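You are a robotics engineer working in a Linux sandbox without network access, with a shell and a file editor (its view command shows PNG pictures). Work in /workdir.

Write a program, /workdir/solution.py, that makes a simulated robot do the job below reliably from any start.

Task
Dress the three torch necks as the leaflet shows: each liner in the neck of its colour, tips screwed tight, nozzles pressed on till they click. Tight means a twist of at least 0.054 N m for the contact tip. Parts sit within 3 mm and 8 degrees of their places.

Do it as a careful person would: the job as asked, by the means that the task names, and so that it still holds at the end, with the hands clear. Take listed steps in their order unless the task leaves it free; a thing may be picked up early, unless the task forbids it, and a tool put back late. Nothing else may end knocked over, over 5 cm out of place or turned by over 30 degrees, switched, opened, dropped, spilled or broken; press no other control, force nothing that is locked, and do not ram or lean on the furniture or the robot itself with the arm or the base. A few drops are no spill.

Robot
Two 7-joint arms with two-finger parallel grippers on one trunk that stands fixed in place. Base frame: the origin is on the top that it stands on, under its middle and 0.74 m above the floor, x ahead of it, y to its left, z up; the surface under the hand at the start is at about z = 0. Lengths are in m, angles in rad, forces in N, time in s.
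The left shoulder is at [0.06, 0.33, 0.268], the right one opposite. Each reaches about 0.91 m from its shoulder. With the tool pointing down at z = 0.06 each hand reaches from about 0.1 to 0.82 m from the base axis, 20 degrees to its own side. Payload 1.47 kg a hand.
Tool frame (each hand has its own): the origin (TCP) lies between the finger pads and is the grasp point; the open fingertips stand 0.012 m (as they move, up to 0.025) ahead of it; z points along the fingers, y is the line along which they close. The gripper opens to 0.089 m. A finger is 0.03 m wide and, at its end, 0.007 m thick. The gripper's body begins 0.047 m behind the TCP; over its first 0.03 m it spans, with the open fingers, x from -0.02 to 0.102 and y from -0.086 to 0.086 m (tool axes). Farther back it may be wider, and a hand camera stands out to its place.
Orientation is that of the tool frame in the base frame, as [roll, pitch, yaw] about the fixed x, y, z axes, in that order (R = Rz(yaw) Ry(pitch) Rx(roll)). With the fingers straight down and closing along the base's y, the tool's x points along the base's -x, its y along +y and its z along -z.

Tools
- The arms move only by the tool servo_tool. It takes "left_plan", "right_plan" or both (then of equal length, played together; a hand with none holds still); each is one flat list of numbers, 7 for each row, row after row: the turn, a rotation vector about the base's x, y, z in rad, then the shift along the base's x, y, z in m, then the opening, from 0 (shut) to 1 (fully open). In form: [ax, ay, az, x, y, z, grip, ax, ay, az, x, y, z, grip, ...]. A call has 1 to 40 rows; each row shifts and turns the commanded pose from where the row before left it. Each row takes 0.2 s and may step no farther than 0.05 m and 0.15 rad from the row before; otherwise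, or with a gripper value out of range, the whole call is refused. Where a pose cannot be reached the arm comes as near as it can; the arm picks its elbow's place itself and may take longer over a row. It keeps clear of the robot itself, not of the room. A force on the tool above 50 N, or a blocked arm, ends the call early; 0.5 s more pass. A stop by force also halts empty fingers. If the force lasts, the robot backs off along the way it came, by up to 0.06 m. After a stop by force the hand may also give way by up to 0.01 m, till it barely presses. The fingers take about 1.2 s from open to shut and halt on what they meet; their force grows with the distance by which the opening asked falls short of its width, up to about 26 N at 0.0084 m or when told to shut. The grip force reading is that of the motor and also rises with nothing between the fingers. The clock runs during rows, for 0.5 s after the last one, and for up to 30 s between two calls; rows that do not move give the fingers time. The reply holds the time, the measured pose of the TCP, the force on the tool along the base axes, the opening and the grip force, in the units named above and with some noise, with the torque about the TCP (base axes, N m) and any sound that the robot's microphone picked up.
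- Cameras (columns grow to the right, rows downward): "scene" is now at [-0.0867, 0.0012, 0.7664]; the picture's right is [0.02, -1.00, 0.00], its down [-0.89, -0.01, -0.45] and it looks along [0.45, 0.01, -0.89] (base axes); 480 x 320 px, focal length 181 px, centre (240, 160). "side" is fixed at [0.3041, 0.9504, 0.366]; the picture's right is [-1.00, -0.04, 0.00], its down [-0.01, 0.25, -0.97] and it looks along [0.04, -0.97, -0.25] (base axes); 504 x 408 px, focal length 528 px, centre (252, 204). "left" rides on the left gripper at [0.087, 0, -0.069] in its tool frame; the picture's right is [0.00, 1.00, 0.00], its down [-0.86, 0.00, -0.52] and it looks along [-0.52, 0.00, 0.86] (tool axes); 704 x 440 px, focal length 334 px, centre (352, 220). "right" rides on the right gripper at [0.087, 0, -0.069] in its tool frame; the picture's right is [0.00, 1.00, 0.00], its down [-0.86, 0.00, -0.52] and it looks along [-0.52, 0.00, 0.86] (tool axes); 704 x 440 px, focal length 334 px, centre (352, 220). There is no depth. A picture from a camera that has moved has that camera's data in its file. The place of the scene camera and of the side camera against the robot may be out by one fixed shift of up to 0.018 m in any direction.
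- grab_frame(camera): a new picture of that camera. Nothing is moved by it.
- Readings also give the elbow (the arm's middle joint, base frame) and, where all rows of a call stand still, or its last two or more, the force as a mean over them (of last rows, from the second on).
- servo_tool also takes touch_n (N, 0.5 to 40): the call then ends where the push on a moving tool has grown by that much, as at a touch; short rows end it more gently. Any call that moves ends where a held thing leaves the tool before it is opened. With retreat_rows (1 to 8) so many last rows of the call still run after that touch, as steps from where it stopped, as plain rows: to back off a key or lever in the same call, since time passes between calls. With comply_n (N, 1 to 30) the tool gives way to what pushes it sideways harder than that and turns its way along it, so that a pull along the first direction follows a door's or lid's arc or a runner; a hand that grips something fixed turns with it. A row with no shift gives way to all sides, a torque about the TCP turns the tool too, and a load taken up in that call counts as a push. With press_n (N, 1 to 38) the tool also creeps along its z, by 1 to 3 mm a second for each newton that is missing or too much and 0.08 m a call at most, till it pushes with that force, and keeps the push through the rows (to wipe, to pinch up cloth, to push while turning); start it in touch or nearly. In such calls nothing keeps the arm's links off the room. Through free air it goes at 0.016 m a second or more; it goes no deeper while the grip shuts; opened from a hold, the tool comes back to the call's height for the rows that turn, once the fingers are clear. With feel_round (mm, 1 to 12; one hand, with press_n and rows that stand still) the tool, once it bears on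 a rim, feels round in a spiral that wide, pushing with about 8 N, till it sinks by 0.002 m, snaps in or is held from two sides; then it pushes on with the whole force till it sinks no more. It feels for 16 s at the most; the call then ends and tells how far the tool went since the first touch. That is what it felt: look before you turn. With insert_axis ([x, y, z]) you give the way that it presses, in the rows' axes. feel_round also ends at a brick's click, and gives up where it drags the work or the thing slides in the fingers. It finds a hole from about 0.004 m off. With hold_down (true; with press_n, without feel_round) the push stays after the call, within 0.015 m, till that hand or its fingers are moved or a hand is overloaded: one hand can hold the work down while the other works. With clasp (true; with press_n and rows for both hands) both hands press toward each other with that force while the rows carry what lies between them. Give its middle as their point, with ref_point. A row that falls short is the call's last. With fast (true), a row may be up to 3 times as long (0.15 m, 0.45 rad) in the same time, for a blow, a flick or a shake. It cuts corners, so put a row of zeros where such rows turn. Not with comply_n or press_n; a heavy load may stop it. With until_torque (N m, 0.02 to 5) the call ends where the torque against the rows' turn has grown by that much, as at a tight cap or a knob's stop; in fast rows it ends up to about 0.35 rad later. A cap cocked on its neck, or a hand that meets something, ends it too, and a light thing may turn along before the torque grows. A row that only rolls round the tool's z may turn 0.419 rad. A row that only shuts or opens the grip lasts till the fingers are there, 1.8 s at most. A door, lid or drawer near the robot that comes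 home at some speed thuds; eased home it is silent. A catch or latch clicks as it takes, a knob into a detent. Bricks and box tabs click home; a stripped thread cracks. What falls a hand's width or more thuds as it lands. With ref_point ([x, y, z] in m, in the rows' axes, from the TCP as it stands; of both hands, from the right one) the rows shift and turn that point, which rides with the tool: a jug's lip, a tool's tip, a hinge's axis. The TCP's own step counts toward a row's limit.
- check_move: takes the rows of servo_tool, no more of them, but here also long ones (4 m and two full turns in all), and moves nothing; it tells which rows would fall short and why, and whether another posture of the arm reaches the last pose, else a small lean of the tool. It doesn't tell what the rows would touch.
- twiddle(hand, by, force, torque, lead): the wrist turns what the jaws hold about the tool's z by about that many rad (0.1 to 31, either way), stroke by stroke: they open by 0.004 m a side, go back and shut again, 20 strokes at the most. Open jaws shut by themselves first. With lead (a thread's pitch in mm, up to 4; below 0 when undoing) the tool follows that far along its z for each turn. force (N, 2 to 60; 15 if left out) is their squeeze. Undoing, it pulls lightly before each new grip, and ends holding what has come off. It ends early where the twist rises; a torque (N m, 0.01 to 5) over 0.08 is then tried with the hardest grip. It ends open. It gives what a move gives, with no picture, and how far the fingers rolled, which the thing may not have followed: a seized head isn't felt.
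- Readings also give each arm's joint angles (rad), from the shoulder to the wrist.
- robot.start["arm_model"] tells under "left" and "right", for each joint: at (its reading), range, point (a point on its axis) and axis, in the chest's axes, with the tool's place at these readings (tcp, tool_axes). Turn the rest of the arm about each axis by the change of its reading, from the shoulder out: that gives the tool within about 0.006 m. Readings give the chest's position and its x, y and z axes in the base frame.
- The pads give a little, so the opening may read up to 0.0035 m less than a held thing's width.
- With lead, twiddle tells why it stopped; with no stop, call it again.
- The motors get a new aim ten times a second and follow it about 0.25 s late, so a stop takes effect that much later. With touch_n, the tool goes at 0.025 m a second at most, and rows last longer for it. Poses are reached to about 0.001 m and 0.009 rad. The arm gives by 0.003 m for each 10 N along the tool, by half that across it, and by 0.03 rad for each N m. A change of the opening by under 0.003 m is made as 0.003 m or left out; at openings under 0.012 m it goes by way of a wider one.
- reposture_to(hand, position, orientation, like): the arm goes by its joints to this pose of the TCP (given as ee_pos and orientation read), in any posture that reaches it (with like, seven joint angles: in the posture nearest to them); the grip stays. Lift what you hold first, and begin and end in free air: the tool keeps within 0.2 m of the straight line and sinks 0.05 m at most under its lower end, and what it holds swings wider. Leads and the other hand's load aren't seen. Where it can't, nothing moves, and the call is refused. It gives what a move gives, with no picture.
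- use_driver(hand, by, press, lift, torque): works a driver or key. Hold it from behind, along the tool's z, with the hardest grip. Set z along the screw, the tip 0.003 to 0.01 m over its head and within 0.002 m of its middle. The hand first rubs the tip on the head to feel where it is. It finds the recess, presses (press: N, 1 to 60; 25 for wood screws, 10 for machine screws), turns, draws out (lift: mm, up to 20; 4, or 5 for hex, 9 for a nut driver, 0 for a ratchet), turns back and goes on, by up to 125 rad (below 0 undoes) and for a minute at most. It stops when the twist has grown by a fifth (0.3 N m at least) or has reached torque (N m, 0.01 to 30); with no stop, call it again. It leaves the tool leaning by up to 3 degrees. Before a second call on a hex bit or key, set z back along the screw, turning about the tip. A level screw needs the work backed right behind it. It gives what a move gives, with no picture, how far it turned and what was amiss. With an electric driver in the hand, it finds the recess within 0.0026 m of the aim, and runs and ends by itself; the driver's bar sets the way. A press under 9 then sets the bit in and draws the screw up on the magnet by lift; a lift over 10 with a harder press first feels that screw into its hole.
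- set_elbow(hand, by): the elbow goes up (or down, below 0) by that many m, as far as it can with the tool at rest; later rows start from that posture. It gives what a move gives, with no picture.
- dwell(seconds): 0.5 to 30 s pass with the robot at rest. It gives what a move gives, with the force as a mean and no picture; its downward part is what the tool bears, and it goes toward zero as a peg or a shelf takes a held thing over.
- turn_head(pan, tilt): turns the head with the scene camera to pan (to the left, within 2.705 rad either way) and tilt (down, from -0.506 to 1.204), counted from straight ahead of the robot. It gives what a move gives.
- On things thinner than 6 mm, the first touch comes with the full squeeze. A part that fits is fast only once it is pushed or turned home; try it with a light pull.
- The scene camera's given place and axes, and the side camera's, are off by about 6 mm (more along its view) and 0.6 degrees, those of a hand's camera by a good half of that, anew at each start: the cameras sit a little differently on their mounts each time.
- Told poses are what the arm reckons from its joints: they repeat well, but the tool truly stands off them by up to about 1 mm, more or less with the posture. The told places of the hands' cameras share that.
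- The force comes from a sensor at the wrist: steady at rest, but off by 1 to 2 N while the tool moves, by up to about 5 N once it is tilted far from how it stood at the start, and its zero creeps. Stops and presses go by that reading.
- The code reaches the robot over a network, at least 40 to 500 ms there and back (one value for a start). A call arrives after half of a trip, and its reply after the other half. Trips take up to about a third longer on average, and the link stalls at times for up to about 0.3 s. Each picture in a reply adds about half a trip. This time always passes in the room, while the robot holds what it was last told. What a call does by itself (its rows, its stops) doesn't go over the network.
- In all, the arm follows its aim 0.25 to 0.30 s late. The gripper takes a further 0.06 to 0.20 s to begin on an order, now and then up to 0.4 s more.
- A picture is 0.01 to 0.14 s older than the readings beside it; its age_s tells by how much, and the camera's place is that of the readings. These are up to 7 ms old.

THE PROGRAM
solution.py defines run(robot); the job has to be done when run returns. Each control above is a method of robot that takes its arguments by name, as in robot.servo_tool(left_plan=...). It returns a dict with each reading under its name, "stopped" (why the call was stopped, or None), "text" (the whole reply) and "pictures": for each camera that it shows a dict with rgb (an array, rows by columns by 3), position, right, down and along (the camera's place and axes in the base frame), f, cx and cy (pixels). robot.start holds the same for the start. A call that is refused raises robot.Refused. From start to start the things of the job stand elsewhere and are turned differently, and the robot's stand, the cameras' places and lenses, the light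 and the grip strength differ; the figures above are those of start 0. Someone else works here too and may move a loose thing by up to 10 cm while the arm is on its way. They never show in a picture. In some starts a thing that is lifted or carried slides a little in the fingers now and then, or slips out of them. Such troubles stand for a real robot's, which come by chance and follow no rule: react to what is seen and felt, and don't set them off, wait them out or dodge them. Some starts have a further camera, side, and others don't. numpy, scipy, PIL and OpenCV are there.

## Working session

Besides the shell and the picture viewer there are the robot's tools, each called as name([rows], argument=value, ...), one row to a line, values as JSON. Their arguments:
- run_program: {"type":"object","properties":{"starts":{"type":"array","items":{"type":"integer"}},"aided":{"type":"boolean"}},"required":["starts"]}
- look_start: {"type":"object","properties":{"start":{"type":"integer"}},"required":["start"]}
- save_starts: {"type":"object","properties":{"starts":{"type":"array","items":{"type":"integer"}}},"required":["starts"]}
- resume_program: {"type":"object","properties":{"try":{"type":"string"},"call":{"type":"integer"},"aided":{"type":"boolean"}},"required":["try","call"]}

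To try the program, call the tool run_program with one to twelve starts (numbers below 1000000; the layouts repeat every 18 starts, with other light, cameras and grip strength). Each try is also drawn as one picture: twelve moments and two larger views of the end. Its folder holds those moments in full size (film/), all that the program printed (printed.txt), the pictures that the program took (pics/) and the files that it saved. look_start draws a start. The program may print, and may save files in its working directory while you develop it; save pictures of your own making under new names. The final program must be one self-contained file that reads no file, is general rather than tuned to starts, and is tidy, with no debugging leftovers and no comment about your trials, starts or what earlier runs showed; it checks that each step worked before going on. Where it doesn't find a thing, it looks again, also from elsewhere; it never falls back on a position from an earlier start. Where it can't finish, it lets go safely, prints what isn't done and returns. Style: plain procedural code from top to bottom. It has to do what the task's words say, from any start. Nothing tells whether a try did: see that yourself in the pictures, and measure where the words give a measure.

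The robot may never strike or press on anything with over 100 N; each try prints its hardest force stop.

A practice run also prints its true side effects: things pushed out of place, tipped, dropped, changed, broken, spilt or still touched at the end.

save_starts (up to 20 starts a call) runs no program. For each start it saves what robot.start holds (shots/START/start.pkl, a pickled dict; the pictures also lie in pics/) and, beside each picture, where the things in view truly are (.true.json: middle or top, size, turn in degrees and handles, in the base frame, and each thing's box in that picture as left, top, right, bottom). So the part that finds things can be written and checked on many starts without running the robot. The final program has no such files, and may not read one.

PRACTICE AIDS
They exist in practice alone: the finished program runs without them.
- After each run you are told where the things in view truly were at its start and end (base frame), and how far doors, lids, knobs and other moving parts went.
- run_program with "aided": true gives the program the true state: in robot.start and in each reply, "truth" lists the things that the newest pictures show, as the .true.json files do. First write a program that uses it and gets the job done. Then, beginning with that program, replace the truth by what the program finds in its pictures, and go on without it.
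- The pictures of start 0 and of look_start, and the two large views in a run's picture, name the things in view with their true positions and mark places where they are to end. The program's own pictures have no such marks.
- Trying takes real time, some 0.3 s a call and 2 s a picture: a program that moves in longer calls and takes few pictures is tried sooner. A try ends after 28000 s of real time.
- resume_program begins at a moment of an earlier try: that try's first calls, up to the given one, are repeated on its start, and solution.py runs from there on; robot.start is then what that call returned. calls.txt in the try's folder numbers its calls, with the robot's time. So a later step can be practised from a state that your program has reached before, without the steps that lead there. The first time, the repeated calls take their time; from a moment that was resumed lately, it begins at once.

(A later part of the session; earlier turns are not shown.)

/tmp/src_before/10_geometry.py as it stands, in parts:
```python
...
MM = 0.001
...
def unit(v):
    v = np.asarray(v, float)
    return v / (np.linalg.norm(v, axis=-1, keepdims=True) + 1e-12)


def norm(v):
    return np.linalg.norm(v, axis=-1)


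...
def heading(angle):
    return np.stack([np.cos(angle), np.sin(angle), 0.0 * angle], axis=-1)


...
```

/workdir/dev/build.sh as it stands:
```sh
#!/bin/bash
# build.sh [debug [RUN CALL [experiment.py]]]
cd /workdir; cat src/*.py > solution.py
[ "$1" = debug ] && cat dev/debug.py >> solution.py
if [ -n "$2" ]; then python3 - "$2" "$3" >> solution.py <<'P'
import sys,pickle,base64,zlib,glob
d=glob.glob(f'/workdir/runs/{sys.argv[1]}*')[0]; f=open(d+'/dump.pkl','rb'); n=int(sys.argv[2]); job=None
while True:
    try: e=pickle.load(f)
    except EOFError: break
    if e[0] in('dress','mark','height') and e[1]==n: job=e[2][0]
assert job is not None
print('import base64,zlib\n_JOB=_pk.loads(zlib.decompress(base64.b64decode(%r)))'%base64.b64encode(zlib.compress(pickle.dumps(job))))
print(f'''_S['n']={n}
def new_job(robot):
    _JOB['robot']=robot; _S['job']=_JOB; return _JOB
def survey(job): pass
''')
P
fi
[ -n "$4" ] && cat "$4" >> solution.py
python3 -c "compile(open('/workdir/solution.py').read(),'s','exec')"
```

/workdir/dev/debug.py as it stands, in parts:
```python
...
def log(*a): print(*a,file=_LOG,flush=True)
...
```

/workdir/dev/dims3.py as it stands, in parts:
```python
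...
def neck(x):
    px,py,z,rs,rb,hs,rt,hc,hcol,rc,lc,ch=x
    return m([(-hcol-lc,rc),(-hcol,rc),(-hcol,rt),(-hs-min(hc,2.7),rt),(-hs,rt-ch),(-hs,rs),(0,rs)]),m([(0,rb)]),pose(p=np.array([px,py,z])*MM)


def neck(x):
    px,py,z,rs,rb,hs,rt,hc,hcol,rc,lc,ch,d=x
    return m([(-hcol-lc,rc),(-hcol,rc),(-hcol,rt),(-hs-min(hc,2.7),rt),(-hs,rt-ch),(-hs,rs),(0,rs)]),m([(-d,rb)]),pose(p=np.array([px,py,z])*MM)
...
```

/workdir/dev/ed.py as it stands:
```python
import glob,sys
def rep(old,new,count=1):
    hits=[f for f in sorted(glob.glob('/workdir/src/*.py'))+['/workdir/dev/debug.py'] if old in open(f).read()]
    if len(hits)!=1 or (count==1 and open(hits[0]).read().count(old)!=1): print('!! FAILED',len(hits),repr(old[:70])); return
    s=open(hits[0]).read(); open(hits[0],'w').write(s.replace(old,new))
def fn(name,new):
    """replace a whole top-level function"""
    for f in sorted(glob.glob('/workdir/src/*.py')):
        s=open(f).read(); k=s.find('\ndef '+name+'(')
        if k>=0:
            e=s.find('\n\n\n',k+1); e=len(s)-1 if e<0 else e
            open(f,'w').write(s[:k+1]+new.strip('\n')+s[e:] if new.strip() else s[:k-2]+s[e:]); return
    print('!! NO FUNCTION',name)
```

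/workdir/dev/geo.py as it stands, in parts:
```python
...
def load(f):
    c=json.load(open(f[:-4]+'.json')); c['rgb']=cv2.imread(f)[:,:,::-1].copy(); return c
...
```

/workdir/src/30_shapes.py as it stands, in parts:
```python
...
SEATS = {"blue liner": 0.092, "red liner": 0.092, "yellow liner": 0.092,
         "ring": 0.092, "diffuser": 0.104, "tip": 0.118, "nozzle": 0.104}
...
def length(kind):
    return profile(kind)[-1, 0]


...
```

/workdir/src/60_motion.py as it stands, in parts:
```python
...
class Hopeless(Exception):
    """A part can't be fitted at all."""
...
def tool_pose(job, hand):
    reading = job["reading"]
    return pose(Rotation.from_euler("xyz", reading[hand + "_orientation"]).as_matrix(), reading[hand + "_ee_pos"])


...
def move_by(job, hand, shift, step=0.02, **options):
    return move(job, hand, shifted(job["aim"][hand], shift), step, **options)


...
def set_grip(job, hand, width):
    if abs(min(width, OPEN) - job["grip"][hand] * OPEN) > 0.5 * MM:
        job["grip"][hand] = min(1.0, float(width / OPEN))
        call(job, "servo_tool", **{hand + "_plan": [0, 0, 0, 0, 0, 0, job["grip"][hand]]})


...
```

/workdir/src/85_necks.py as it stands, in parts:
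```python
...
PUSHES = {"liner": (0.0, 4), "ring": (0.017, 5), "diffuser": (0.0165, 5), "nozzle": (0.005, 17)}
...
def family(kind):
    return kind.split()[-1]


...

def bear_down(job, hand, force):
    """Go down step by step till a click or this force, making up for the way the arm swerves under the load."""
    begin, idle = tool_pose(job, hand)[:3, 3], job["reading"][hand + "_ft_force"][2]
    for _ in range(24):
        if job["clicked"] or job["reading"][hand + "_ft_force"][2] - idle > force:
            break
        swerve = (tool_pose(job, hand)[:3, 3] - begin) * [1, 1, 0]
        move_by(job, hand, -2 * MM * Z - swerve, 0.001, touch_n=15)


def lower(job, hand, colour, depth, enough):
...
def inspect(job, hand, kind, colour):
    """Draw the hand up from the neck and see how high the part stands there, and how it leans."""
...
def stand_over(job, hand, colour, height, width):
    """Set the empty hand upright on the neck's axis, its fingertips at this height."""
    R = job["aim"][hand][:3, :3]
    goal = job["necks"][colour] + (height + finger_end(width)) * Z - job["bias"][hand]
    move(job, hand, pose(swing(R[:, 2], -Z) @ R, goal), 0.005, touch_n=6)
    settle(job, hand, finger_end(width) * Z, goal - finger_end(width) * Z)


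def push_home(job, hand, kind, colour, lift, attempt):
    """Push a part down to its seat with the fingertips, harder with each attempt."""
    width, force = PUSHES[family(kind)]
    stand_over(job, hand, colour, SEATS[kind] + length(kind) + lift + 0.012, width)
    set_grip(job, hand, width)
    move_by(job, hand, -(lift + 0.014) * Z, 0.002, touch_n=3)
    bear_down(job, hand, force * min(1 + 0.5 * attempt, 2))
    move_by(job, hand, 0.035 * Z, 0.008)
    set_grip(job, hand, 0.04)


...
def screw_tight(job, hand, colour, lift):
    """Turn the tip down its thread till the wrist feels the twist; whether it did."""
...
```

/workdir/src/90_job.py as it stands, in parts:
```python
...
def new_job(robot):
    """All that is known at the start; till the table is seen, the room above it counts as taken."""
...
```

```bash
cd /workdir; grep -v " pic " runs/040_start104/log.txt | sed 's/  */ /g' | cut -c1-200 | head -70; grep "lift\|---\|straighten" runs/040_start104/log.txt | cut -c1-150
```

```text
 730 servo l 1438.4 [ 285.7 -132.8 218.1] F [0.5, -0.2, 0.3] Tz 0.01 w 0.04 e [ 0.3 -0.2 0.3] [-0. 2. 2.] 
 lift 2.2 | truth d=[0.8 1.6 1. ] tilt 6 yaw 106.0 z [0.103, 0.16] lean [-1.4 3.8]
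straighten left yellow
 733 servo l 1442.3 [ 287.5 -134.8 187.3] F [0.6, -0.5, 0.4] Tz 0.04 w 0.04 {'touch_n': 6} e [-0.1 0.1 -0.1] [-0. 2. 2.] 
 734 servo l 1443.2 [ 287.3 -132. 187.7] F [0.4, -0.3, 0.6] Tz 0.03 w 0.04 e [ 0.7 -0. 0.3] [-0. 2. 2.] 
 735 servo l 1445.1 [ 286.7 -131.7 172.1] F [0.6, -0.1, 0.3] Tz 0.01 w 0.04 {'touch_n': 4} e [0.1 0.3 0.5] [2. 2. 2.] 
 736 servo l 1446.6 [ 286.7 -132. 172.2] F [1.1, -1.3, 0.4] Tz 0.03 w 0.0216 e [ 0.1 -0. 0.6] [-0. 2. 2.] 
 737 servo l 1448.1 [ 287.3 -133.1 172.6] F [-0.9, 2.7, 3.0] Tz 0.04 w 0.0211 {'touch_n': 15} e [-0.3 1.8 1. ] [7. 5. 2.] 
 738 servo l 1449.8 [ 287.3 -133. 172.5] F [0.6, -0.1, 0.5] Tz 0.02 w 0.0396 e [-0.3 1.9 0.9] [7. 5. 2.] 
 739 servo l 1451.3 [ 288.2 -134.7 217.8] F [0.6, 0.0, 0.3] Tz 0.02 w 0.0396 e [0.6 0.2 0.7] [-2. -3. 2.] 
 lift 2.0 | truth d=[0.8 1.6 1. ] tilt 4 yaw 106.0 z [0.104, 0.16] lean [-0.2 2.8]
--- cock 0
 742 servo l 1455.5 [ 287.8 -134.5 171.8] F [0.4, 0.0, 0.6] Tz 0.03 w 0.0396 {'touch_n': 6} e [0.2 0.4 0.4] [-1. -3. 2.] 
 743 servo l 1457.0 [ 287.8 -134.2 171.7] F [0.5, 1.0, 0.7] Tz 0.02 w 0.0216 e [0.2 0.7 0.3] [ 2. -3. 2.] 
 744 servo l 1459.1 [ 291.3 -134.9 171.8] F [-4.0, 1.0, 1.6] Tz 0.02 w 0.0216 {'touch_n': 15} e [-2.8 -0. 0.4] [ 3. 4. -2.] 
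 745 servo l 1460.8 [ 291.3 -134.9 171.7] F [0.4, -0.2, 0.5] Tz 0.03 w 0.0396 e [-2.8 -0. 0.3] [ 3. 5. -0.] 
 746 servo l 1462.3 [ 294.2 -134.3 217.9] F [0.5, -0.3, 0.4] Tz 0.01 w 0.0396 e [0.1 0.6 0.2] [ 3. 5. -0.] 
 lift 1.8 | truth d=[ 2.8 -0.4 1. ] tilt 3 yaw 106.0 z [0.104, 0.159] lean [4.2 0.5]
straighten left yellow
 749 servo l 1466.2 [ 287.4 -135.2 188.1] F [0.3, 0.1, 0.3] Tz 0.02 w 0.0396 {'touch_n': 6} e [-0.2 -0.3 0.7] [ 3. 5. -2.] 
 750 servo l 1467.1 [ 290.8 -134.7 188.2] F [0.6, -0.5, 0.2] Tz 0.03 w 0.0396 e [ 0. -0.3 0.8] [ 3. 5. -0.] 
 751 servo l 1469.0 [ 291.4 -134.2 172.4] F [0.8, -0.2, 0.4] Tz 0.02 w 0.0396 {'touch_n': 4} e [0.6 0.2 0.8] [ 3. 5. -0.] 
 752 servo l 1470.5 [ 291.1 -134.3 172.3] F [0.0, -0.5, 0.7] Tz 0.02 w 0.0211 e [0.3 0.1 0.7] [ 4. -4. -2.] 
 753 servo l 1472.0 [ 290.3 -134.1 172.2] F [4.2, -0.8, 0.5] Tz 0.02 w 0.0211 {'touch_n': 15} e [2.7 0.8 0.6] [-1. -5. 2.] 
 754 servo l 1473.2 [ 288.2 -134.4 172.1] F [0.6, 0.0, 0.3] Tz 0.02 w 0.0396 e [0.6 0.5 0.5] [-2. -0. 2.] 
 755 servo l 1474.7 [ 287.3 -134.6 218.1] F [0.5, -0.1, 0.4] Tz 0.03 w 0.0396 e [-0.3 0.3 0.6] [-2. -0. 2.] 
 lift 1.9 | truth d=[1.8 0.6 1. ] tilt 2 yaw 106.0 z [0.104, 0.159] lean [2.2 1.4]
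--- cock 1
 758 servo l 1479.2 [ 287.6 -134.4 172.1] F [0.7, 0.1, 0.3] Tz 0.03 w 0.0396 {'touch_n': 6} e [-0. 0.5 0.7] [-0. -0. -0.] 
 759 servo l 1480.7 [ 287.6 -134.4 172.3] F [0.8, 0.1, 0.6] Tz 0.03 w 0.0211 e [-0. 0.5 0.9] [-0. -0. -0.] 
 760 servo l 1482.8 [ 289.8 -132.4 172.9] F [-2.8, -4.3, 0.5] Tz 0.01 w 0.0211 {'touch_n': 15} e [-1.8 -2.6 1.5] [-9. 5. -4.] 
 761 servo l 1484.5 [ 289.9 -132.4 172.9] F [0.8, -0.1, 0.8] Tz 0.03 w 0.0396 e [-1.7 -2.6 1.5] [-11. 5. -4.] 
 762 servo l 1486.0 [ 292.4 -129.4 217.6] F [0.5, -0.3, 0.2] Tz 0.02 w 0.0396 e [0.8 0.4 1.1] [ 0. -2. -3.] 
 lift 2.1 | truth d=[3.8 1.6 1. ] tilt 6 yaw 106.0 z [0.103, 0.161] lean [5.5 3.4]
straighten left yellow
 765 servo l 1489.5 [ 287.7 -134.9 188.9] F [0.3, -0.3, 0.5] Tz 0.02 w 0.0396 {'touch_n': 6} e [ 0.1 -0. 1.5] [ 0. -2. -3.] 
 766 servo l 1490.4 [ 291.9 -132.4 189. ] F [0.4, -0.5, 0.4] Tz 0.02 w 0.0396 e [ 0.2 -0.2 1.6] [ 0. -2. -3.] 
 767 servo l 1492.2 [ 291.8 -131.8 173.1] F [0.9, -0.2, 0.9] Tz 0.02 w 0.0396 {'touch_n': 4} e [0.1 0.4 1.5] [ 0. -2. -3.] 
 768 servo l 1493.7 [ 291.7 -132.3 173.3] F [0.5, -1.6, 0.8] Tz 0.01 w 0.0211 e [-0. -0.1 1.7] [ 0. -2. -3.] 
 769 servo l 1495.4 [ 290. -133.1 173.2] F [3.0, 2.0, 1.7] Tz 0.03 w 0.0211 {'touch_n': 15} e [2.4 1.8 1.6] [ 6. -5. -0.] 
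 770 servo l 1496.7 [ 288.3 -134.5 173.1] F [0.8, -0.4, 0.4] Tz 0.02 w 0.0405 e [0.7 0.4 1.5] [-2. -0. -2.] 
 771 servo l 1498.2 [ 287.6 -134.3 218.5] F [0.7, 0.1, 0.3] Tz 0.03 w 0.0405 e [-0. 0.6 2. ] [-2. -0. -2.] 
 lift 2.0 | truth d=[1.8 0.6 1. ] tilt 4 yaw 106.0 z [0.104, 0.16] lean [2.8 2.9]
straighten left yellow
 774 servo l 1501.8 [ 287.6 -135.1 186.9] F [0.5, -0.1, 0.6] Tz 0.02 w 0.0405 {'touch_n': 6} e [-0. -0.2 -0.5] [-2. -0. -2.] 
 775 servo l 1502.7 [ 289.9 -132.8 186.7] F [0.4, -0.3, 0.5] Tz 0.02 w 0.0405 e [ 0.2 -0.2 -0.7] [-2. -0. -0.] 
 776 servo l 1504.6 [ 289.5 -132.8 171.7] F [0.7, 0.0, 0.7] Tz 0.03 w 0.0405 {'touch_n': 4} e [-0.2 -0.2 0.1] [ 1. 0. -2.] 
 777 servo l 1506.1 [ 290.9 -132.8 171.8] F [1.1, -0.3, 0.8] Tz 0.03 w 0.0216 e [ 1.2 -0.2 0.2] [ 1. 0. -2.] 
 778 servo l 1507.6 [ 290. -133.6 171.7] F [3.1, 3.0, 1.9] Tz 0.02 w 0.0216 {'touch_n': 15} e [2.4 1.3 0.1] [ 6. -3. -0.] 
 779 servo l 1509.3 [ 289.9 -133.6 171.7] F [1.0, 0.0, 0.6] Tz 0.02 w 0.0396 e [2.3 1.3 0.1] [ 6. -5. -0.] 
 780 servo l 1510.8 [ 288. -135.4 218.1] F [0.7, -0.4, 0.5] Tz 0.03 w 0.0396 e [ 0.4 -0.5 0.2] [-4. -5. 2.] 
 lift 1.9 | truth d=[1.8 0.6 1. ] tilt 3 yaw 106.0 z [0.104, 0.16] lean [1.4 2.1]
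--- cock 2
 783 servo l 1515.0 [ 287.8 -135.4 170.6] F [0.5, -0.3, 0.2] Tz 0.03 w 0.0396 {'touch_n': 6} e [ 0.2 -0.5 -0.8] [-2. -4. -0.] 
 784 servo l 1516.5 [ 288.3 -134.7 170.9] F [0.8, 1.2, 0.8] Tz 0.03 w 0.0216 e [ 0.7 0.2 -0.5] [-0. -5. 2.] 
 785 servo l 1518.6 [ 286.5 -131.8 171.7] F [3.3, -6.0, 0.4] Tz 0.04 w 0.0216 {'touch_n': 15} e [ 0.4 -3.3 0.3] [-12. -3. -0.] 
 786 servo l 1520.3 [ 286.5 -131.8 171.6] F [0.7, -0.7, 0.4] Tz 0.02 w 0.04 e [ 0.4 -3.3 0.2] [-12. -3. -0.] 
 787 servo l 1521.8 [ 286.2 -128.9 217.2] F [0.9, -0.3, 0.2] Tz 0.02 w 0.04 e [ 0.1 -0.4 -0.6] [-4. -4. -0.] 
 lift 2.1 | truth d=[0.8 1.6 1. ] tilt 6 yaw 106.0 z [0.104, 0.16] lean [-0.6 4.4]
straighten left yellow
 790 servo l 1525.4 [ 287.8 -135.3 187.3] F [0.5, -0.3, 0.4] Tz 0.02 w 0.04 {'touch_n': 6} e [ 0.2 -0.4 -0.1] [-4. -4. -0.] 
 791 servo l 1526.2 [ 287.7 -131.8 187.2] F [0.8, -0.3, 0.7] Tz 0.02 w 0.04 e [ 0.6 -0.3 -0.2] [-4. -4. -0.] 
 792 servo l 1528.1 [ 288. -132.3 171.4] F [0.1, -0.5, 0.5] Tz 0.02 w 0.04 {'touch_n': 4} e [ 0.9 -0.8 -0.2] [-4. -4. -0.] 
 793 servo l 1529.6 [ 287.9 -132.3 171.6] F [0.2, -0.4, 0.7] Tz 0.03 w 0.0216 e [ 0.8 -0.8 -0. ] [-2. -4. -0.] 
 794 servo l 1531.1 [ 288.1 -133.8 172.1] F [0.0, 3.0, 3.0] Tz 0.03 w 0.0216 {'touch_n': 15} e [0.5 1.1 0.5] [ 4. -2. 2.] 
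 795 servo l 1532.8 [ 288.1 -133.8 172. ] F [0.5, -0.4, 0.7] Tz 0.03 w 0.0396 e [0.5 1.1 0.4] [ 4. -2. 2.] 
 796 servo l 1534.3 [ 287.8 -134.8 218.2] F [0.4, -0.5, 0.6] Tz 0.02 w 0.0396 e [0.2 0.1 0.6] [ 4. -2. 2.] 
 lift 1.8 | truth d=[0.8 0.6 1. ] tilt 3 yaw 106.0 z [0.104, 0.16] lean [0. 2.6]
--- cock 3
 799 servo l 1538.9 [ 288. -135.4 171.3] F [0.6, -0.6, 0.8] Tz 0.02 w 0.0396 {'touch_n': 6} e [ 0.4 -0.5 -0.1] [-0. -0. 2.] 
   lift 2.2 | truth d=[0.8 1.6 1. ] tilt 6 yaw 106.0 z [0.103, 0.16] lean [-1.4  3.8]
straighten left yellow
   lift 2.0 | truth d=[0.8 1.6 1. ] tilt 4 yaw 106.0 z [0.104, 0.16] lean [-0.2  2.8]
--- cock 0
   lift 1.8 | truth d=[ 2.8 -0.4  1. ] tilt 3 yaw 106.0 z [0.104, 0.159] lean [4.2 0.5]
straighten left yellow
   lift 1.9 | truth d=[1.8 0.6 1. ] tilt 2 yaw 106.0 z [0.104, 0.159] lean [2.2 1.4]
--- cock 1
   lift 2.1 | truth d=[3.8 1.6 1. ] tilt 6 yaw 106.0 z [0.103, 0.161] lean [5.5 3.4]
straighten left yellow
   lift 2.0 | truth d=[1.8 0.6 1. ] tilt 4 yaw 106.0 z [0.104, 0.16] lean [2.8 2.9]
straighten left yellow
   lift 1.9 | truth d=[1.8 0.6 1. ] tilt 3 yaw 106.0 z [0.104, 0.16] lean [1.4 2.1]
--- cock 2
   lift 2.1 | truth d=[0.8 1.6 1. ] tilt 6 yaw 106.0 z [0.104, 0.16] lean [-0.6  4.4]
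straighten left yellow
   lift 1.8 | truth d=[0.8 0.6 1. ] tilt 3 yaw 106.0 z [0.104, 0.16] lean [0.  2.6]
--- cock 3
   lift 2.2 | truth d=[-0.2  0.6  1. ] tilt 6 yaw 106.0 z [0.104, 0.161] lean [-3.7  1.8]
straighten left yellow
   lift 2.3 | truth d=[-0.2  0.6  1. ] tilt 4 yaw 106.0 z [0.104, 0.161] lean [-2.8  0.3]
--- cock 4
   lift 2.3 | truth d=[-1.2 -0.4  1. ] tilt 6 yaw 106.0 z [0.104, 0.161] lean [-4.8 -1.2]
straighten left yellow
   lift 2.4 | truth d=[-0.2 -0.4  1. ] tilt 4 yaw 106.0 z [0.104, 0.16] lean [-2.3 -1.4]
--- cock 5
   lift 1.9 | truth d=[ 0.8 -1.4  1. ] tilt 5 yaw 106.0 z [0.104, 0.16] lean [-1.5 -4. ]
straighten left yellow
   lift 2.2 | truth d=[ 0.8 -0.4  1. ] tilt 4 yaw 106.0 z [0.104, 0.16] lean [-1.1 -2.3]
--- cock 6
   lift 1.6 | truth d=[ 1.8 -1.4  1. ] tilt 3 yaw 105.0 z [0.104, 0.159] lean [ 2.1 -3.4]
```

```bash
cd /workdir && cat > dev/e.py <<'EOF'
exec(open('/workdir/dev/ed.py').read())
fn('straighten','''
def straighten(job, hand, colour, lean):
    """Take a nozzle that sits askew by its top and draw that over the neck's axis, allowing for the arm's give."""
    reach = 0.8 * length("nozzle")
    set_grip(job, hand, 0.04)
    stand_over(job, hand, colour, SEATS["nozzle"] + reach + 0.016, 0.02)
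    move_by(job, hand, reach * lean)
    if move_by(job, hand, -0.016 * Z, 0.003, touch_n=4):
        set_grip(job, hand, 0)
        move_by(job, hand, -reach * lean - 2.5 * MM * unit(lean), 0.001, touch_n=12)
        set_grip(job, hand, 0.04)
''')
fn('finish','''
def finish(job, hand, kind, colour):
    """Bring a part that was let go on a neck to its seat and see that it is there; False if it isn't on the neck."""
    fast = {"tip": False, "nozzle": job["clicked"]}.get(kind, True)
    for attempt, play in enumerate(np.array([2, 2, 2.5, 3, 3]) * MM):
        lift, lean = inspect(job, hand, kind, colour)
        snapped = kind == "nozzle" and job["clicked"]
        if lift is None:
            return snapped
        if snapped and norm(lean) > np.radians(3.2) and attempt < 3:
            straighten(job, hand, colour, lean)
        elif fast and lift < play:
            return True
        elif kind == "tip":
            fast = screw_tight(job, hand, colour, lift)
        else:
            push_home(job, hand, kind, colour, lift, attempt)
            fast = fast or job["clicked"] or attempt > 1
    raise Hopeless(f"the {kind} doesn't go home on the {colour} neck")
''')
EOF
python3 dev/e.py
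cat > dev/x6.py <<'EOF'

def _run(robot):
    job=new_job(robot); job['reading']=robot.start; hand,colour='left','yellow'; job['clicked']=True
    for k in range(8):
        log('--- finished',finish(job,hand,'nozzle',colour))
        stand_over(job,hand,colour,.104+.043,.02); set_grip(job,hand,0); move_by(job,hand,.0085*heading(k*.8),.001,touch_n=15); set_grip(job,hand,.04)
    log('--- finished',finish(job,hand,'nozzle',colour))
EOF
dev/build.sh debug 038_start104 729 dev/x6.py
```

```text
(no output)
```

resume_program(try="038_start104", call=729, aided=true)

```text
start 104: the program ran to its end; ended at 1741 s after 204 calls; force stops 0; side effects: none; picture: runs/041_start104/film.png
truly, at the start (base frame, m): blue wire liner middle [0.355, 0.2, 0.029], turned -90.0 degrees; insulator ring middle [0.389, -0.184, 0.006], turned -63.0 degrees; gas diffuser middle [0.067, 0.128, 0.007], turned 64.0 degrees; red wire liner middle [0.355, 0.15, 0.029], turned -90.0 degrees; insulator ring middle [0.395, -0.128, 0.006], turned -123.0 degrees; gas diffuser middle [0.14, 0.063, 0.007], turned 136.0 degrees; yellow wire liner middle [0.355, 0.25, 0.029], turned -90.0 degrees; insulator ring middle [0.209, 0.233, 0.006], turned 178.0 degrees; gas diffuser middle [0.221, 0.276, 0.007], turned 67.0 degrees; contact tip middle [0.257, 0.144, 0.006], turned 53.0 degrees; plated nozzle middle [0.161, -0.016, 0.013], turned 127.0 degrees; contact tip middle [0.38, -0.259, 0.006], turned -180.0 degrees; plated nozzle middle [0.368, -0.065, 0.013], turned -81.0 degrees; contact tip middle [0.321, -0.285, 0.006], turned 99.0 degrees; plated nozzle middle [0.415, -0.405, 0.013], turned -178.0 degrees; leaflet middle [0.569, -0.001, 0.133], turned -100.0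 degrees
truly, at the end (base frame, m): insulator ring middle [0.29, -0.05, 0.098], turned -54.0 degrees; insulator ring middle [0.29, 0.035, 0.098], turned -13.0 degrees; insulator ring middle [0.29, -0.134, 0.098], turned 136.0 degrees; contact tip middle [0.29, -0.05, 0.137], turned -91.0 degrees; plated nozzle middle [0.29, 0.035, 0.131], turned -96.0 degrees; contact tip middle [0.29, 0.035, 0.137], turned 58.0 degrees; plated nozzle middle [0.29, -0.135, 0.133], turned 105.0 degrees; contact tip middle [0.29, -0.135, 0.137], turned 109.0 degrees; plated nozzle middle [0.29, -0.05, 0.131], turned 100.0 degrees; leaflet middle [0.569, -0.001, 0.133], turned -100.0 degrees
```

```bash
cd /workdir; grep "lift\|---\|straighten\|push_home\|!!!\|heard" runs/041_start104/log.txt | cut -c1-150
```

```text
   lift 2.0 | truth d=[0.8 1.6 1. ] tilt 6 yaw 106.0 z [0.103, 0.16] lean [-1.4  4.1]
straighten left yellow
   lift 1.5 | truth d=[ 1.8 -0.4  1. ] tilt 1 yaw 106.0 z [0.105, 0.159] lean [ 0.8 -0.2]
--- finished True
   lift 2.0 | truth d=[ 3.8 -0.4  1. ] tilt 6 yaw 106.0 z [0.103, 0.16] lean [ 6.8 -0.8]
straighten left yellow
   lift 2.1 | truth d=[ 1.8 -0.4  1. ] tilt 1 yaw 106.0 z [0.105, 0.16] lean [ 1.8 -0.8]
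push_home left nozzle yellow 0.0021398161180758955
   lift 2.2 | truth d=[ 1.8 -0.4  1. ] tilt 1 yaw 106.0 z [0.105, 0.159] lean [ 1.3 -1.3]
--- finished True
   lift 2.5 | truth d=[3.8 1.6 2. ] tilt 6 yaw 106.0 z [0.104, 0.161] lean [5.6 3.8]
straighten left yellow
   lift 2.3 | truth d=[0.8 0.6 1. ] tilt 3 yaw 106.0 z [0.105, 0.16] lean [-0.1  1.4]
push_home left nozzle yellow 0.00232137628774025
   lift 2.1 | truth d=[ 0.8 -0.4  1. ] tilt 2 yaw 106.0 z [0.105, 0.16] lean [-0.1  0.5]
--- finished True
   lift 2.5 | truth d=[0.8 2.6 2. ] tilt 7 yaw 106.0 z [0.104, 0.161] lean [0.7 5.3]
straighten left yellow
   lift 1.8 | truth d=[ 0.8 -0.4  1. ] tilt 2 yaw 106.0 z [0.105, 0.16] lean [-0.8 -0.6]
--- finished True
   lift 2.6 | truth d=[-0.2  1.6  2. ] tilt 6 yaw 105.0 z [0.104, 0.162] lean [-2.8  2.8]
straighten left yellow
   lift 2.1 | truth d=[ 0.8 -0.4  1. ] tilt 2 yaw 105.0 z [0.105, 0.16] lean [-0.7 -1.7]
push_home left nozzle yellow 0.002111750181536875
   lift 2.1 | truth d=[ 0.8 -0.4  1. ] tilt 2 yaw 105.0 z [0.105, 0.16] lean [-0.1 -1.9]
--- finished True
   lift 1.8 | truth d=[-1.2 -0.4  1. ] tilt 6 yaw 105.0 z [0.104, 0.161] lean [-4.3 -0.8]
straighten left yellow
   lift 2.0 | truth d=[ 1.8 -0.4  1. ] tilt 1 yaw 105.0 z [0.105, 0.16] lean [ 1.1 -0.4]
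push_home left nozzle yellow 0.002017894184192025
   lift 2.1 | truth d=[ 1.8 -0.4  1. ] tilt 1 yaw 105.0 z [0.105, 0.159] lean [ 1.  -0.4]
--- finished True
   lift 2.3 | truth d=[-0.2 -2.4  1. ] tilt 6 yaw 106.0 z [0.104, 0.161] lean [-2.2 -5.8]
straighten left yellow
   lift 2.4 | truth d=[ 0.8 -0.4  2. ] tilt 2 yaw 106.0 z [0.105, 0.16] lean [-1.  -1.9]
push_home left nozzle yellow 0.002428404150234162
   lift 2.3 | truth d=[ 1.8 -0.4  2. ] tilt 2 yaw 106.0 z [0.105, 0.16] lean [ 0.2 -2.5]
--- finished True
   lift 2.9 | truth d=[ 1.8 -2.4  1. ] tilt 6 yaw 106.0 z [0.104, 0.161] lean [ 2.1 -6.6]
straighten left yellow
   lift 2.2 | truth d=[0.8 0.6 2. ] tilt 2 yaw 106.0 z [0.105, 0.16] lean [-0.3  0.1]
push_home left nozzle yellow 0.0022298905246067972
   lift 2.2 | truth d=[ 1.8 -0.4  1. ] tilt 1 yaw 105.0 z [0.105, 0.16] lean [ 0.7 -1. ]
--- finished True
   lift 1.9 | truth d=[ 3.8 -1.4  1. ] tilt 6 yaw 105.0 z [0.103, 0.16] lean [ 5.4 -4.3]
straighten left yellow
   lift 2.6 | truth d=[ 1.8 -0.4  2. ] tilt 1 yaw 105.0 z [0.105, 0.16] lean [ 0.8 -0.4]
push_home left nozzle yellow 0.002550679230872707
   lift 2.4 | truth d=[ 1.8 -0.4  2. ] tilt 1 yaw 105.0 z [0.105, 0.16] lean [ 1.  -0.4]
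--- finished True
```

```bash
cd /workdir && cat > dev/e.py <<'EOF'
exec(open('/workdir/dev/ed.py').read())
rep('''    """Take a nozzle that sits askew by its top and draw that over the neck's axis, allowing for the arm's give."""''','''    """Take a nozzle that sits askew by its top, and draw that to the neck's axis and down; the arm gives a little."""''')
rep('''        move_by(job, hand, -reach * lean - 2.5 * MM * unit(lean), 0.001, touch_n=12)
''','''        move_by(job, hand, -reach * lean - 2.5 * MM * unit(lean) - 5 * MM * Z, 0.001, touch_n=12)
''')
fn('bear_down','''
def bear_down(job, hand, force):
    """Go down step by step till a new click or this force, making up for the way the arm swerves under the load."""
    begin, idle, clicked = tool_pose(job, hand)[:3, 3], job["reading"][hand + "_ft_force"][2], job["clicked"]
    for _ in range(24):
        if job["clicked"] != clicked or job["reading"][hand + "_ft_force"][2] - idle > force:
            break
        swerve = (tool_pose(job, hand)[:3, 3] - begin) * [1, 1, 0]
        move_by(job, hand, -2 * MM * Z - swerve, 0.001, touch_n=15)
''')
rep('''    width, force = PUSHES[family(kind)]
''','''    width, force = PUSHES[family(kind)]
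    force /= 1 + 2 * (kind == "nozzle" and job["clicked"])
''')
rep('''    """Push a part down to its seat with the fingertips, harder with each attempt."""''','''    """Push a part down to its seat with the fingertips: harder with each attempt, but gently once it has clicked."""''')
EOF
python3 dev/e.py; dev/build.sh debug 038_start104 729 dev/x6.py
```

```text
(no output)
```

resume_program(try="038_start104", call=729, aided=true)

```text
start 104: the program ran to its end; ended at 1690 s after 165 calls; force stops 0; side effects: none; picture: runs/042_start104/film.png
truly, at the start (base frame, m): blue wire liner middle [0.355, 0.2, 0.029], turned -90.0 degrees; insulator ring middle [0.389, -0.184, 0.006], turned -63.0 degrees; gas diffuser middle [0.067, 0.128, 0.007], turned 64.0 degrees; red wire liner middle [0.355, 0.15, 0.029], turned -90.0 degrees; insulator ring middle [0.395, -0.128, 0.006], turned -123.0 degrees; gas diffuser middle [0.14, 0.063, 0.007], turned 136.0 degrees; yellow wire liner middle [0.355, 0.25, 0.029], turned -90.0 degrees; insulator ring middle [0.209, 0.233, 0.006], turned 178.0 degrees; gas diffuser middle [0.221, 0.276, 0.007], turned 67.0 degrees; contact tip middle [0.257, 0.144, 0.006], turned 53.0 degrees; plated nozzle middle [0.161, -0.016, 0.013], turned 127.0 degrees; contact tip middle [0.38, -0.259, 0.006], turned -180.0 degrees; plated nozzle middle [0.368, -0.065, 0.013], turned -81.0 degrees; contact tip middle [0.321, -0.285, 0.006], turned 99.0 degrees; plated nozzle middle [0.415, -0.405, 0.013], turned -178.0 degrees; leaflet middle [0.569, -0.001, 0.133], turned -100.0 degrees
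truly, at the end (base frame, m): insulator ring middle [0.29, -0.05, 0.098], turned -54.0 degrees; insulator ring middle [0.29, 0.035, 0.098], turned -13.0 degrees; insulator ring middle [0.29, -0.134, 0.098], turned 136.0 degrees; contact tip middle [0.29, -0.05, 0.137], turned -91.0 degrees; plated nozzle middle [0.29, 0.035, 0.131], turned -96.0 degrees; contact tip middle [0.29, 0.035, 0.137], turned 58.0 degrees; plated nozzle middle [0.29, -0.135, 0.131], turned 106.0 degrees; contact tip middle [0.29, -0.135, 0.137], turned 109.0 degrees; plated nozzle middle [0.29, -0.05, 0.131], turned 100.0 degrees; leaflet middle [0.569, -0.001, 0.133], turned -100.0 degrees
```

```bash
cd /workdir; grep "lift\|---\|straighten\|push_home\|!!!\|heard" runs/042_start104/log.txt | cut -c1-150; grep -v " pic " runs/042_start104/log.txt | sed 's/  */ /g' | cut -c1-170 | head -40
```

```text
   lift 2.0 | truth d=[0.8 1.6 1. ] tilt 6 yaw 106.0 z [0.103, 0.16] lean [-1.4  4.1]
straighten left yellow
   lift 0.4 | truth d=[ 1.8 -0.4  0. ] tilt 0 yaw 106.0 z [0.104, 0.158] lean [ 1.6 -0.3]
--- finished True
   lift 1.8 | truth d=[ 3.8 -0.4  1. ] tilt 6 yaw 106.0 z [0.103, 0.16] lean [ 6.8 -1.1]
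straighten left yellow
   lift 1.0 | truth d=[ 1.8 -0.4  0. ] tilt 1 yaw 106.0 z [0.104, 0.158] lean [2.2 0.1]
--- finished True
   lift 1.9 | truth d=[2.8 1.6 1. ] tilt 6 yaw 106.0 z [0.103, 0.161] lean [5. 4.]
straighten left yellow
   lift 0.8 | truth d=[1.8 0.6 0. ] tilt 2 yaw 106.0 z [0.104, 0.159] lean [2.3 2.1]
--- finished True
   lift 2.1 | truth d=[1.8 2.6 1. ] tilt 6 yaw 106.0 z [0.103, 0.161] lean [2.4 5.5]
straighten left yellow
   lift 0.6 | truth d=[1.8 0.6 0. ] tilt 1 yaw 106.0 z [0.104, 0.158] lean [0.7 0.8]
--- finished True
   lift 2.5 | truth d=[-0.2  1.6  1. ] tilt 6 yaw 106.0 z [0.103, 0.161] lean [-2.3  3.8]
straighten left yellow
   lift 0.6 | truth d=[ 1.8 -0.4  0. ] tilt 0 yaw 106.0 z [0.104, 0.158] lean [1.6 0.1]
--- finished True
   lift 1.8 | truth d=[-0.2 -0.4  1. ] tilt 5 yaw 106.0 z [0.103, 0.16] lean [-3.4 -0.1]
straighten left yellow
   lift 1.3 | truth d=[ 1.8 -0.4  0. ] tilt 0 yaw 106.0 z [0.104, 0.158] lean [ 0.9 -0.5]
--- finished True
   lift 2.1 | truth d=[ 0.8 -2.4  1. ] tilt 6 yaw 106.0 z [0.103, 0.16] lean [-1.2 -5.8]
straighten left yellow
   lift 1.5 | truth d=[ 1.8 -1.4  0. ] tilt 2 yaw 106.0 z [0.104, 0.159] lean [ 0.4 -3. ]
--- finished True
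   lift 2.4 | truth d=[ 1.8 -2.4  1. ] tilt 6 yaw 106.0 z [0.103, 0.16] lean [ 2.1 -6.6]
straighten left yellow
   lift 1.5 | truth d=[ 1.8 -1.4  1. ] tilt 3 yaw 106.0 z [0.104, 0.159] lean [ 0.8 -3.6]
straighten left yellow
   lift 1.2 | truth d=[ 0.8 -1.4  0. ] tilt 3 yaw 106.0 z [0.103, 0.159] lean [-1.2 -3.9]
straighten left yellow
   lift 1.0 | truth d=[ 0.8 -0.4  0. ] tilt 2 yaw 106.0 z [0.104, 0.159] lean [ 0.5 -2.3]
--- finished True
   lift 2.3 | truth d=[ 3.8 -1.4  1. ] tilt 6 yaw 105.0 z [0.103, 0.161] lean [ 5.6 -3.2]
straighten left yellow
   lift 0.5 | truth d=[ 1.8 -0.4  0. ] tilt 1 yaw 106.0 z [0.104, 0.158] lean [ 0.6 -0.5]
--- finished True
finish left nozzle yellow
 730 servo l 1438.4 [ 285.6 -133. 218.1] F [0.4, -0.1, 0.4] Tz 0.02 w 0.04 e [ 0.2 -0.4 0.3] [-0. 2. 2.] 
 lift 2.0 | truth d=[0.8 1.6 1. ] tilt 6 yaw 106.0 z [0.103, 0.16] lean [-1.4 4.1]
straighten left yellow
 733 servo l 1442.4 [ 287.3 -135. 187.9] F [0.4, -0.3, 0.3] Tz 0.03 w 0.04 {'touch_n': 6} e [-0.3 -0.1 0.3] [2. 2. 2.] 
 734 servo l 1443.3 [ 287.1 -131.6 187.7] F [0.4, -0.4, 0.2] Tz 0.03 w 0.04 e [0.6 0.2 0.1] [-0. 2. 2.] 
 735 servo l 1445.2 [ 287. -131.8 171. ] F [0.6, -0.1, 0.3] Tz 0.02 w 0.04 {'touch_n': 4} e [ 0.5 -0. -0.6] [2. 2. 2.] 
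 736 servo l 1446.7 [ 287.1 -132.1 171.3] F [1.0, -1.4, 0.6] Tz 0.02 w 0.0216 e [ 0.6 -0.3 -0.3] [-0. 2. 2.] 
 737 servo l 1449.0 [ 288.9 -135.7 170.9] F [-0.5, 5.4, 9.1] Tz 0.04 w 0.0216 {'touch_n': 12} e [0.5 1.5 4.3] [9. 2. 4.] 
 738 servo l 1450.7 [ 288.9 -135.6 170.9] F [0.3, -0.2, 0.3] Tz 0.02 w 0.0396 e [0.5 1.6 4.3] [9. 2. 4.] 
 739 servo l 1452.1 [ 287.4 -137.4 214.3] F [0.4, 0.1, 0.3] Tz 0.03 w 0.0396 e [-1. -0.2 0.6] [-1. 2. 4.] 
 lift 0.4 | truth d=[ 1.8 -0.4 0. ] tilt 0 yaw 106.0 z [0.104, 0.158] lean [ 1.6 -0.3]
--- finished True
 742 servo l 1456.6 [ 287. -134.5 171.7] F [0.2, -0.1, 0.2] Tz 0.03 w 0.0396 {'touch_n': 6} e [-0.6 0.4 0.3] [2. 2. 4.] 
 743 servo l 1458.1 [ 287. -134.9 171.8] F [0.4, -2.3, 1.0] Tz 0.02 w 0.0211 e [-0.6 -0. 0.4] [-1. 2. 4.] 
 744 servo l 1460.5 [ 291.3 -135.6 172.5] F [-5.7, -0.7, 3.9] Tz 0.02 w 0.0211 {'touch_n': 15} e [-4.8 -0.7 1.1] [ 0. 11. -0.] 
 745 servo l 1462.3 [ 291.5 -135.5 172.5] F [0.6, -0.1, 0.5] Tz 0.02 w 0.0396 e [-4.6 -0.6 1.1] [ 0. 12. -0.] 
finish left nozzle yellow
 746 servo l 1463.8 [ 295.5 -134. 217.1] F [0.6, -0.4, 0.3] Tz 0.02 w 0.0396 e [-0.6 0.9 0.2] [-0. 3. -0.] 
 lift 1.8 | truth d=[ 3.8 -0.4 1. ] tilt 6 yaw 106.0 z [0.103, 0.16] lean [ 6.8 -1.1]
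straighten left yellow
 749 servo l 1467.7 [ 286.7 -134.9 187.9] F [0.2, -0.1, 0.4] Tz 0.03 w 0.0396 {'touch_n': 6} e [-0.9 -0. 0.3] [-0. 3. -0.] 
 750 servo l 1468.6 [ 292.2 -135.3 188.5] F [0.3, -0.3, 0.6] Tz 0.01 w 0.0396 e [-0.6 0.4 0.9] [-0. 3. -0.] 
 751 servo l 1470.5 [ 292.1 -135.4 171.6] F [0.6, -0.1, 0.5] Tz 0.02 w 0.0396 {'touch_n': 4} e [-0.7 0.3 -0. ] [ 2. 3. -0.] 
 752 servo l 1472.0 [ 292. -135.5 171.7] F [0.4, -0.4, 0.5] Tz 0.02 w 0.0216 e [-0.8 0.2 0.1] [-0. 3. -0.] 
 753 servo l 1474.7 [ 287.3 -134.8 171.4] F [4.6, 0.2, 6.1] Tz 0.03 w 0.0216 {'touch_n': 12} e [ 2.2 -0.3 4.8] [-6. -7. 4.] 
 754 servo l 1476.4 [ 287.2 -134.8 171.3] F [0.5, -0.3, 0.3] Tz 0.03 w 0.0396 e [ 2.1 -0.3 4.7] [-5. -9. 4.] 
 755 servo l 1478.0 [ 284.2 -134. 214. ] F [0.6, -0.2, 0.7] Tz 0.01 w 0.0396 e [-0.9 0.5 0.7] [-1. -2. 2.] 
 lift 1.0 | truth d=[ 1.8 -0.4 0. ] tilt 1 yaw 106.0 z [0.104, 0.158] lean [2.2 0.1]
--- finished True
 758 servo l 1482.5 [ 286.4 -133.9 171. ] F [0.8, -0.2, 0.4] Tz 0.03 w 0.0396 {'touch_n': 6} e [-1.2 1. -0.4] [2. 0. 4.] 
 759 servo l 1483.5 [ 287.4 -134.9 170.9] F [0.7, -0.5, 0.3] Tz 0.02 w 0.0396 {'touch_n': 5} e [-0.9 0.5 -0.8] [2. 0. 4.] 
 760 servo l 1484.9 [ 287.5 -135.1 171.7] F [0.8, -0.3, 0.7] Tz 0.01 w 0.0211 e [-0.8 0.3 -0. ] [2. 0. 4.] 
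 761 servo l 1487.4 [ 290.5 -132.1 173.2] F [-4.0, -5.4, 1.0] Tz -0.01 w 0.0211 {'touch_n': 15} e [-3.7 -2.8 1.5] [-11. 4. -3.] 
 762 servo l 1489.2 [ 290.6 -132. 173.2] F [0.2, 0.1, 0.3] Tz 0.01 w 0.0405 e [-3.6 -2.7 1.5] [-11. 4. -3.] 
finish left nozzle yellow
 763 servo l 1490.7 [ 294.2 -128.6 216.6] F [0.7, 0.1, 0.2] Tz 0.02 w 0.0405 e [-0. 0.7 0.1] [-4. 4. -3.] 
 lift 1.9 | truth d=[2.8 1.6 1. ] tilt 6 yaw 106.0 z [0.103, 0.161] lean [5. 4.]
straighten left yellow
 766 servo l 1494.7 [ 287. -134.4 187.2] F [0.5, -0.3, 0.4] Tz 0.03 w 0.0405 {'touch_n': 6} e [-0.6 0.5 -0.4] [-1. -3. -2.] 
```

```bash
cd /workdir && dev/build.sh && python3 dev/unused.py | grep -v ":[ab]$"; awk 'length>120' solution.py; wc solution.py; grep -n "truth\|debug\|open(" solution.py | head; diff dev/solution_039.py solution.py
```

```text
unused global run
  2332  15416 116202 solution.py
2061,2062c2061,2062
<     """Go down step by step till a click or this force, making up for the way the arm swerves under the load."""
<     begin, idle = tool_pose(job, hand)[:3, 3], job["reading"][hand + "_ft_force"][2]
---
>     """Go down step by step till a new click or this force, making up for the way the arm swerves under the load."""
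>     begin, idle, clicked = tool_pose(job, hand)[:3, 3], job["reading"][hand + "_ft_force"][2], job["clicked"]
2064c2064
<         if job["clicked"] or job["reading"][hand + "_ft_force"][2] - idle > force:
---
>         if job["clicked"] != clicked or job["reading"][hand + "_ft_force"][2] - idle > force:
2110c2110
<     """How far above its seat the views show the part on this neck, leaning a little any way, and the fit."""
---
>     """How far above its seat the views show the part on this neck, the slope of its lean, and the fit."""
2122c2122
<     return x[2], fit
---
>     return x[2], np.append(x[3:], 0), fit
2126c2126
<     """How far the part stands above its seat on this neck, or None where the views don't show it there."""
---
>     """How far the part stands above its seat on this neck, or None where the views don't show it; and its lean."""
2130,2132c2130,2132
<             return lift
<     lift, fit = leaning_lift(job, kind, colour, views)
<     return lift if fit > (0.38 if kind == "nozzle" else 0.45) else None
---
>             return lift, np.zeros(3)
>     lift, lean, fit = leaning_lift(job, kind, colour, views)
>     return lift if fit > (0.38 if kind == "nozzle" else 0.45) else None, lean
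2136c2136
<     """Draw the hand up from the neck and see how far the part stands above its seat; None if it isn't there."""
---
>     """Draw the hand up from the neck and see how high the part stands there, and how it leans."""
2155c2155
<     """Push a part down to its seat with the fingertips, harder with each attempt."""
---
>     """Push a part down to its seat with the fingertips: harder with each attempt, but gently once it has clicked."""
2156a2157
>     force /= 1 + 2 * (kind == "nozzle" and job["clicked"])
2164a2166,2177
> def straighten(job, hand, colour, lean):
>     """Take a nozzle that sits askew by its top, and draw that to the neck's axis and down; the arm gives a little."""
>     reach = 0.8 * length("nozzle")
>     set_grip(job, hand, 0.04)
>     stand_over(job, hand, colour, SEATS["nozzle"] + reach + 0.016, 0.02)
>     move_by(job, hand, reach * lean)
>     if move_by(job, hand, -0.016 * Z, 0.003, touch_n=4):
>         set_grip(job, hand, 0)
>         move_by(job, hand, -reach * lean - 2.5 * MM * unit(lean) - 5 * MM * Z, 0.001, touch_n=12)
>         set_grip(job, hand, 0.04)
> 
> 
2183,2186c2196,2204
<         lift = inspect(job, hand, kind, colour)
<         if lift is None or (lift < play and fast):
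<             return lift is not None or (kind == "nozzle" and job["clicked"])
<         if kind == "tip":
---
>         lift, lean = inspect(job, hand, kind, colour)
>         snapped = kind == "nozzle" and job["clicked"]
>         if lift is None:
>             return snapped
>         if snapped and norm(lean) > np.radians(3.2) and attempt < 3:
>             straighten(job, hand, colour, lean)
>         elif fast and lift < play:
>             return True
>         elif kind == "tip":
```

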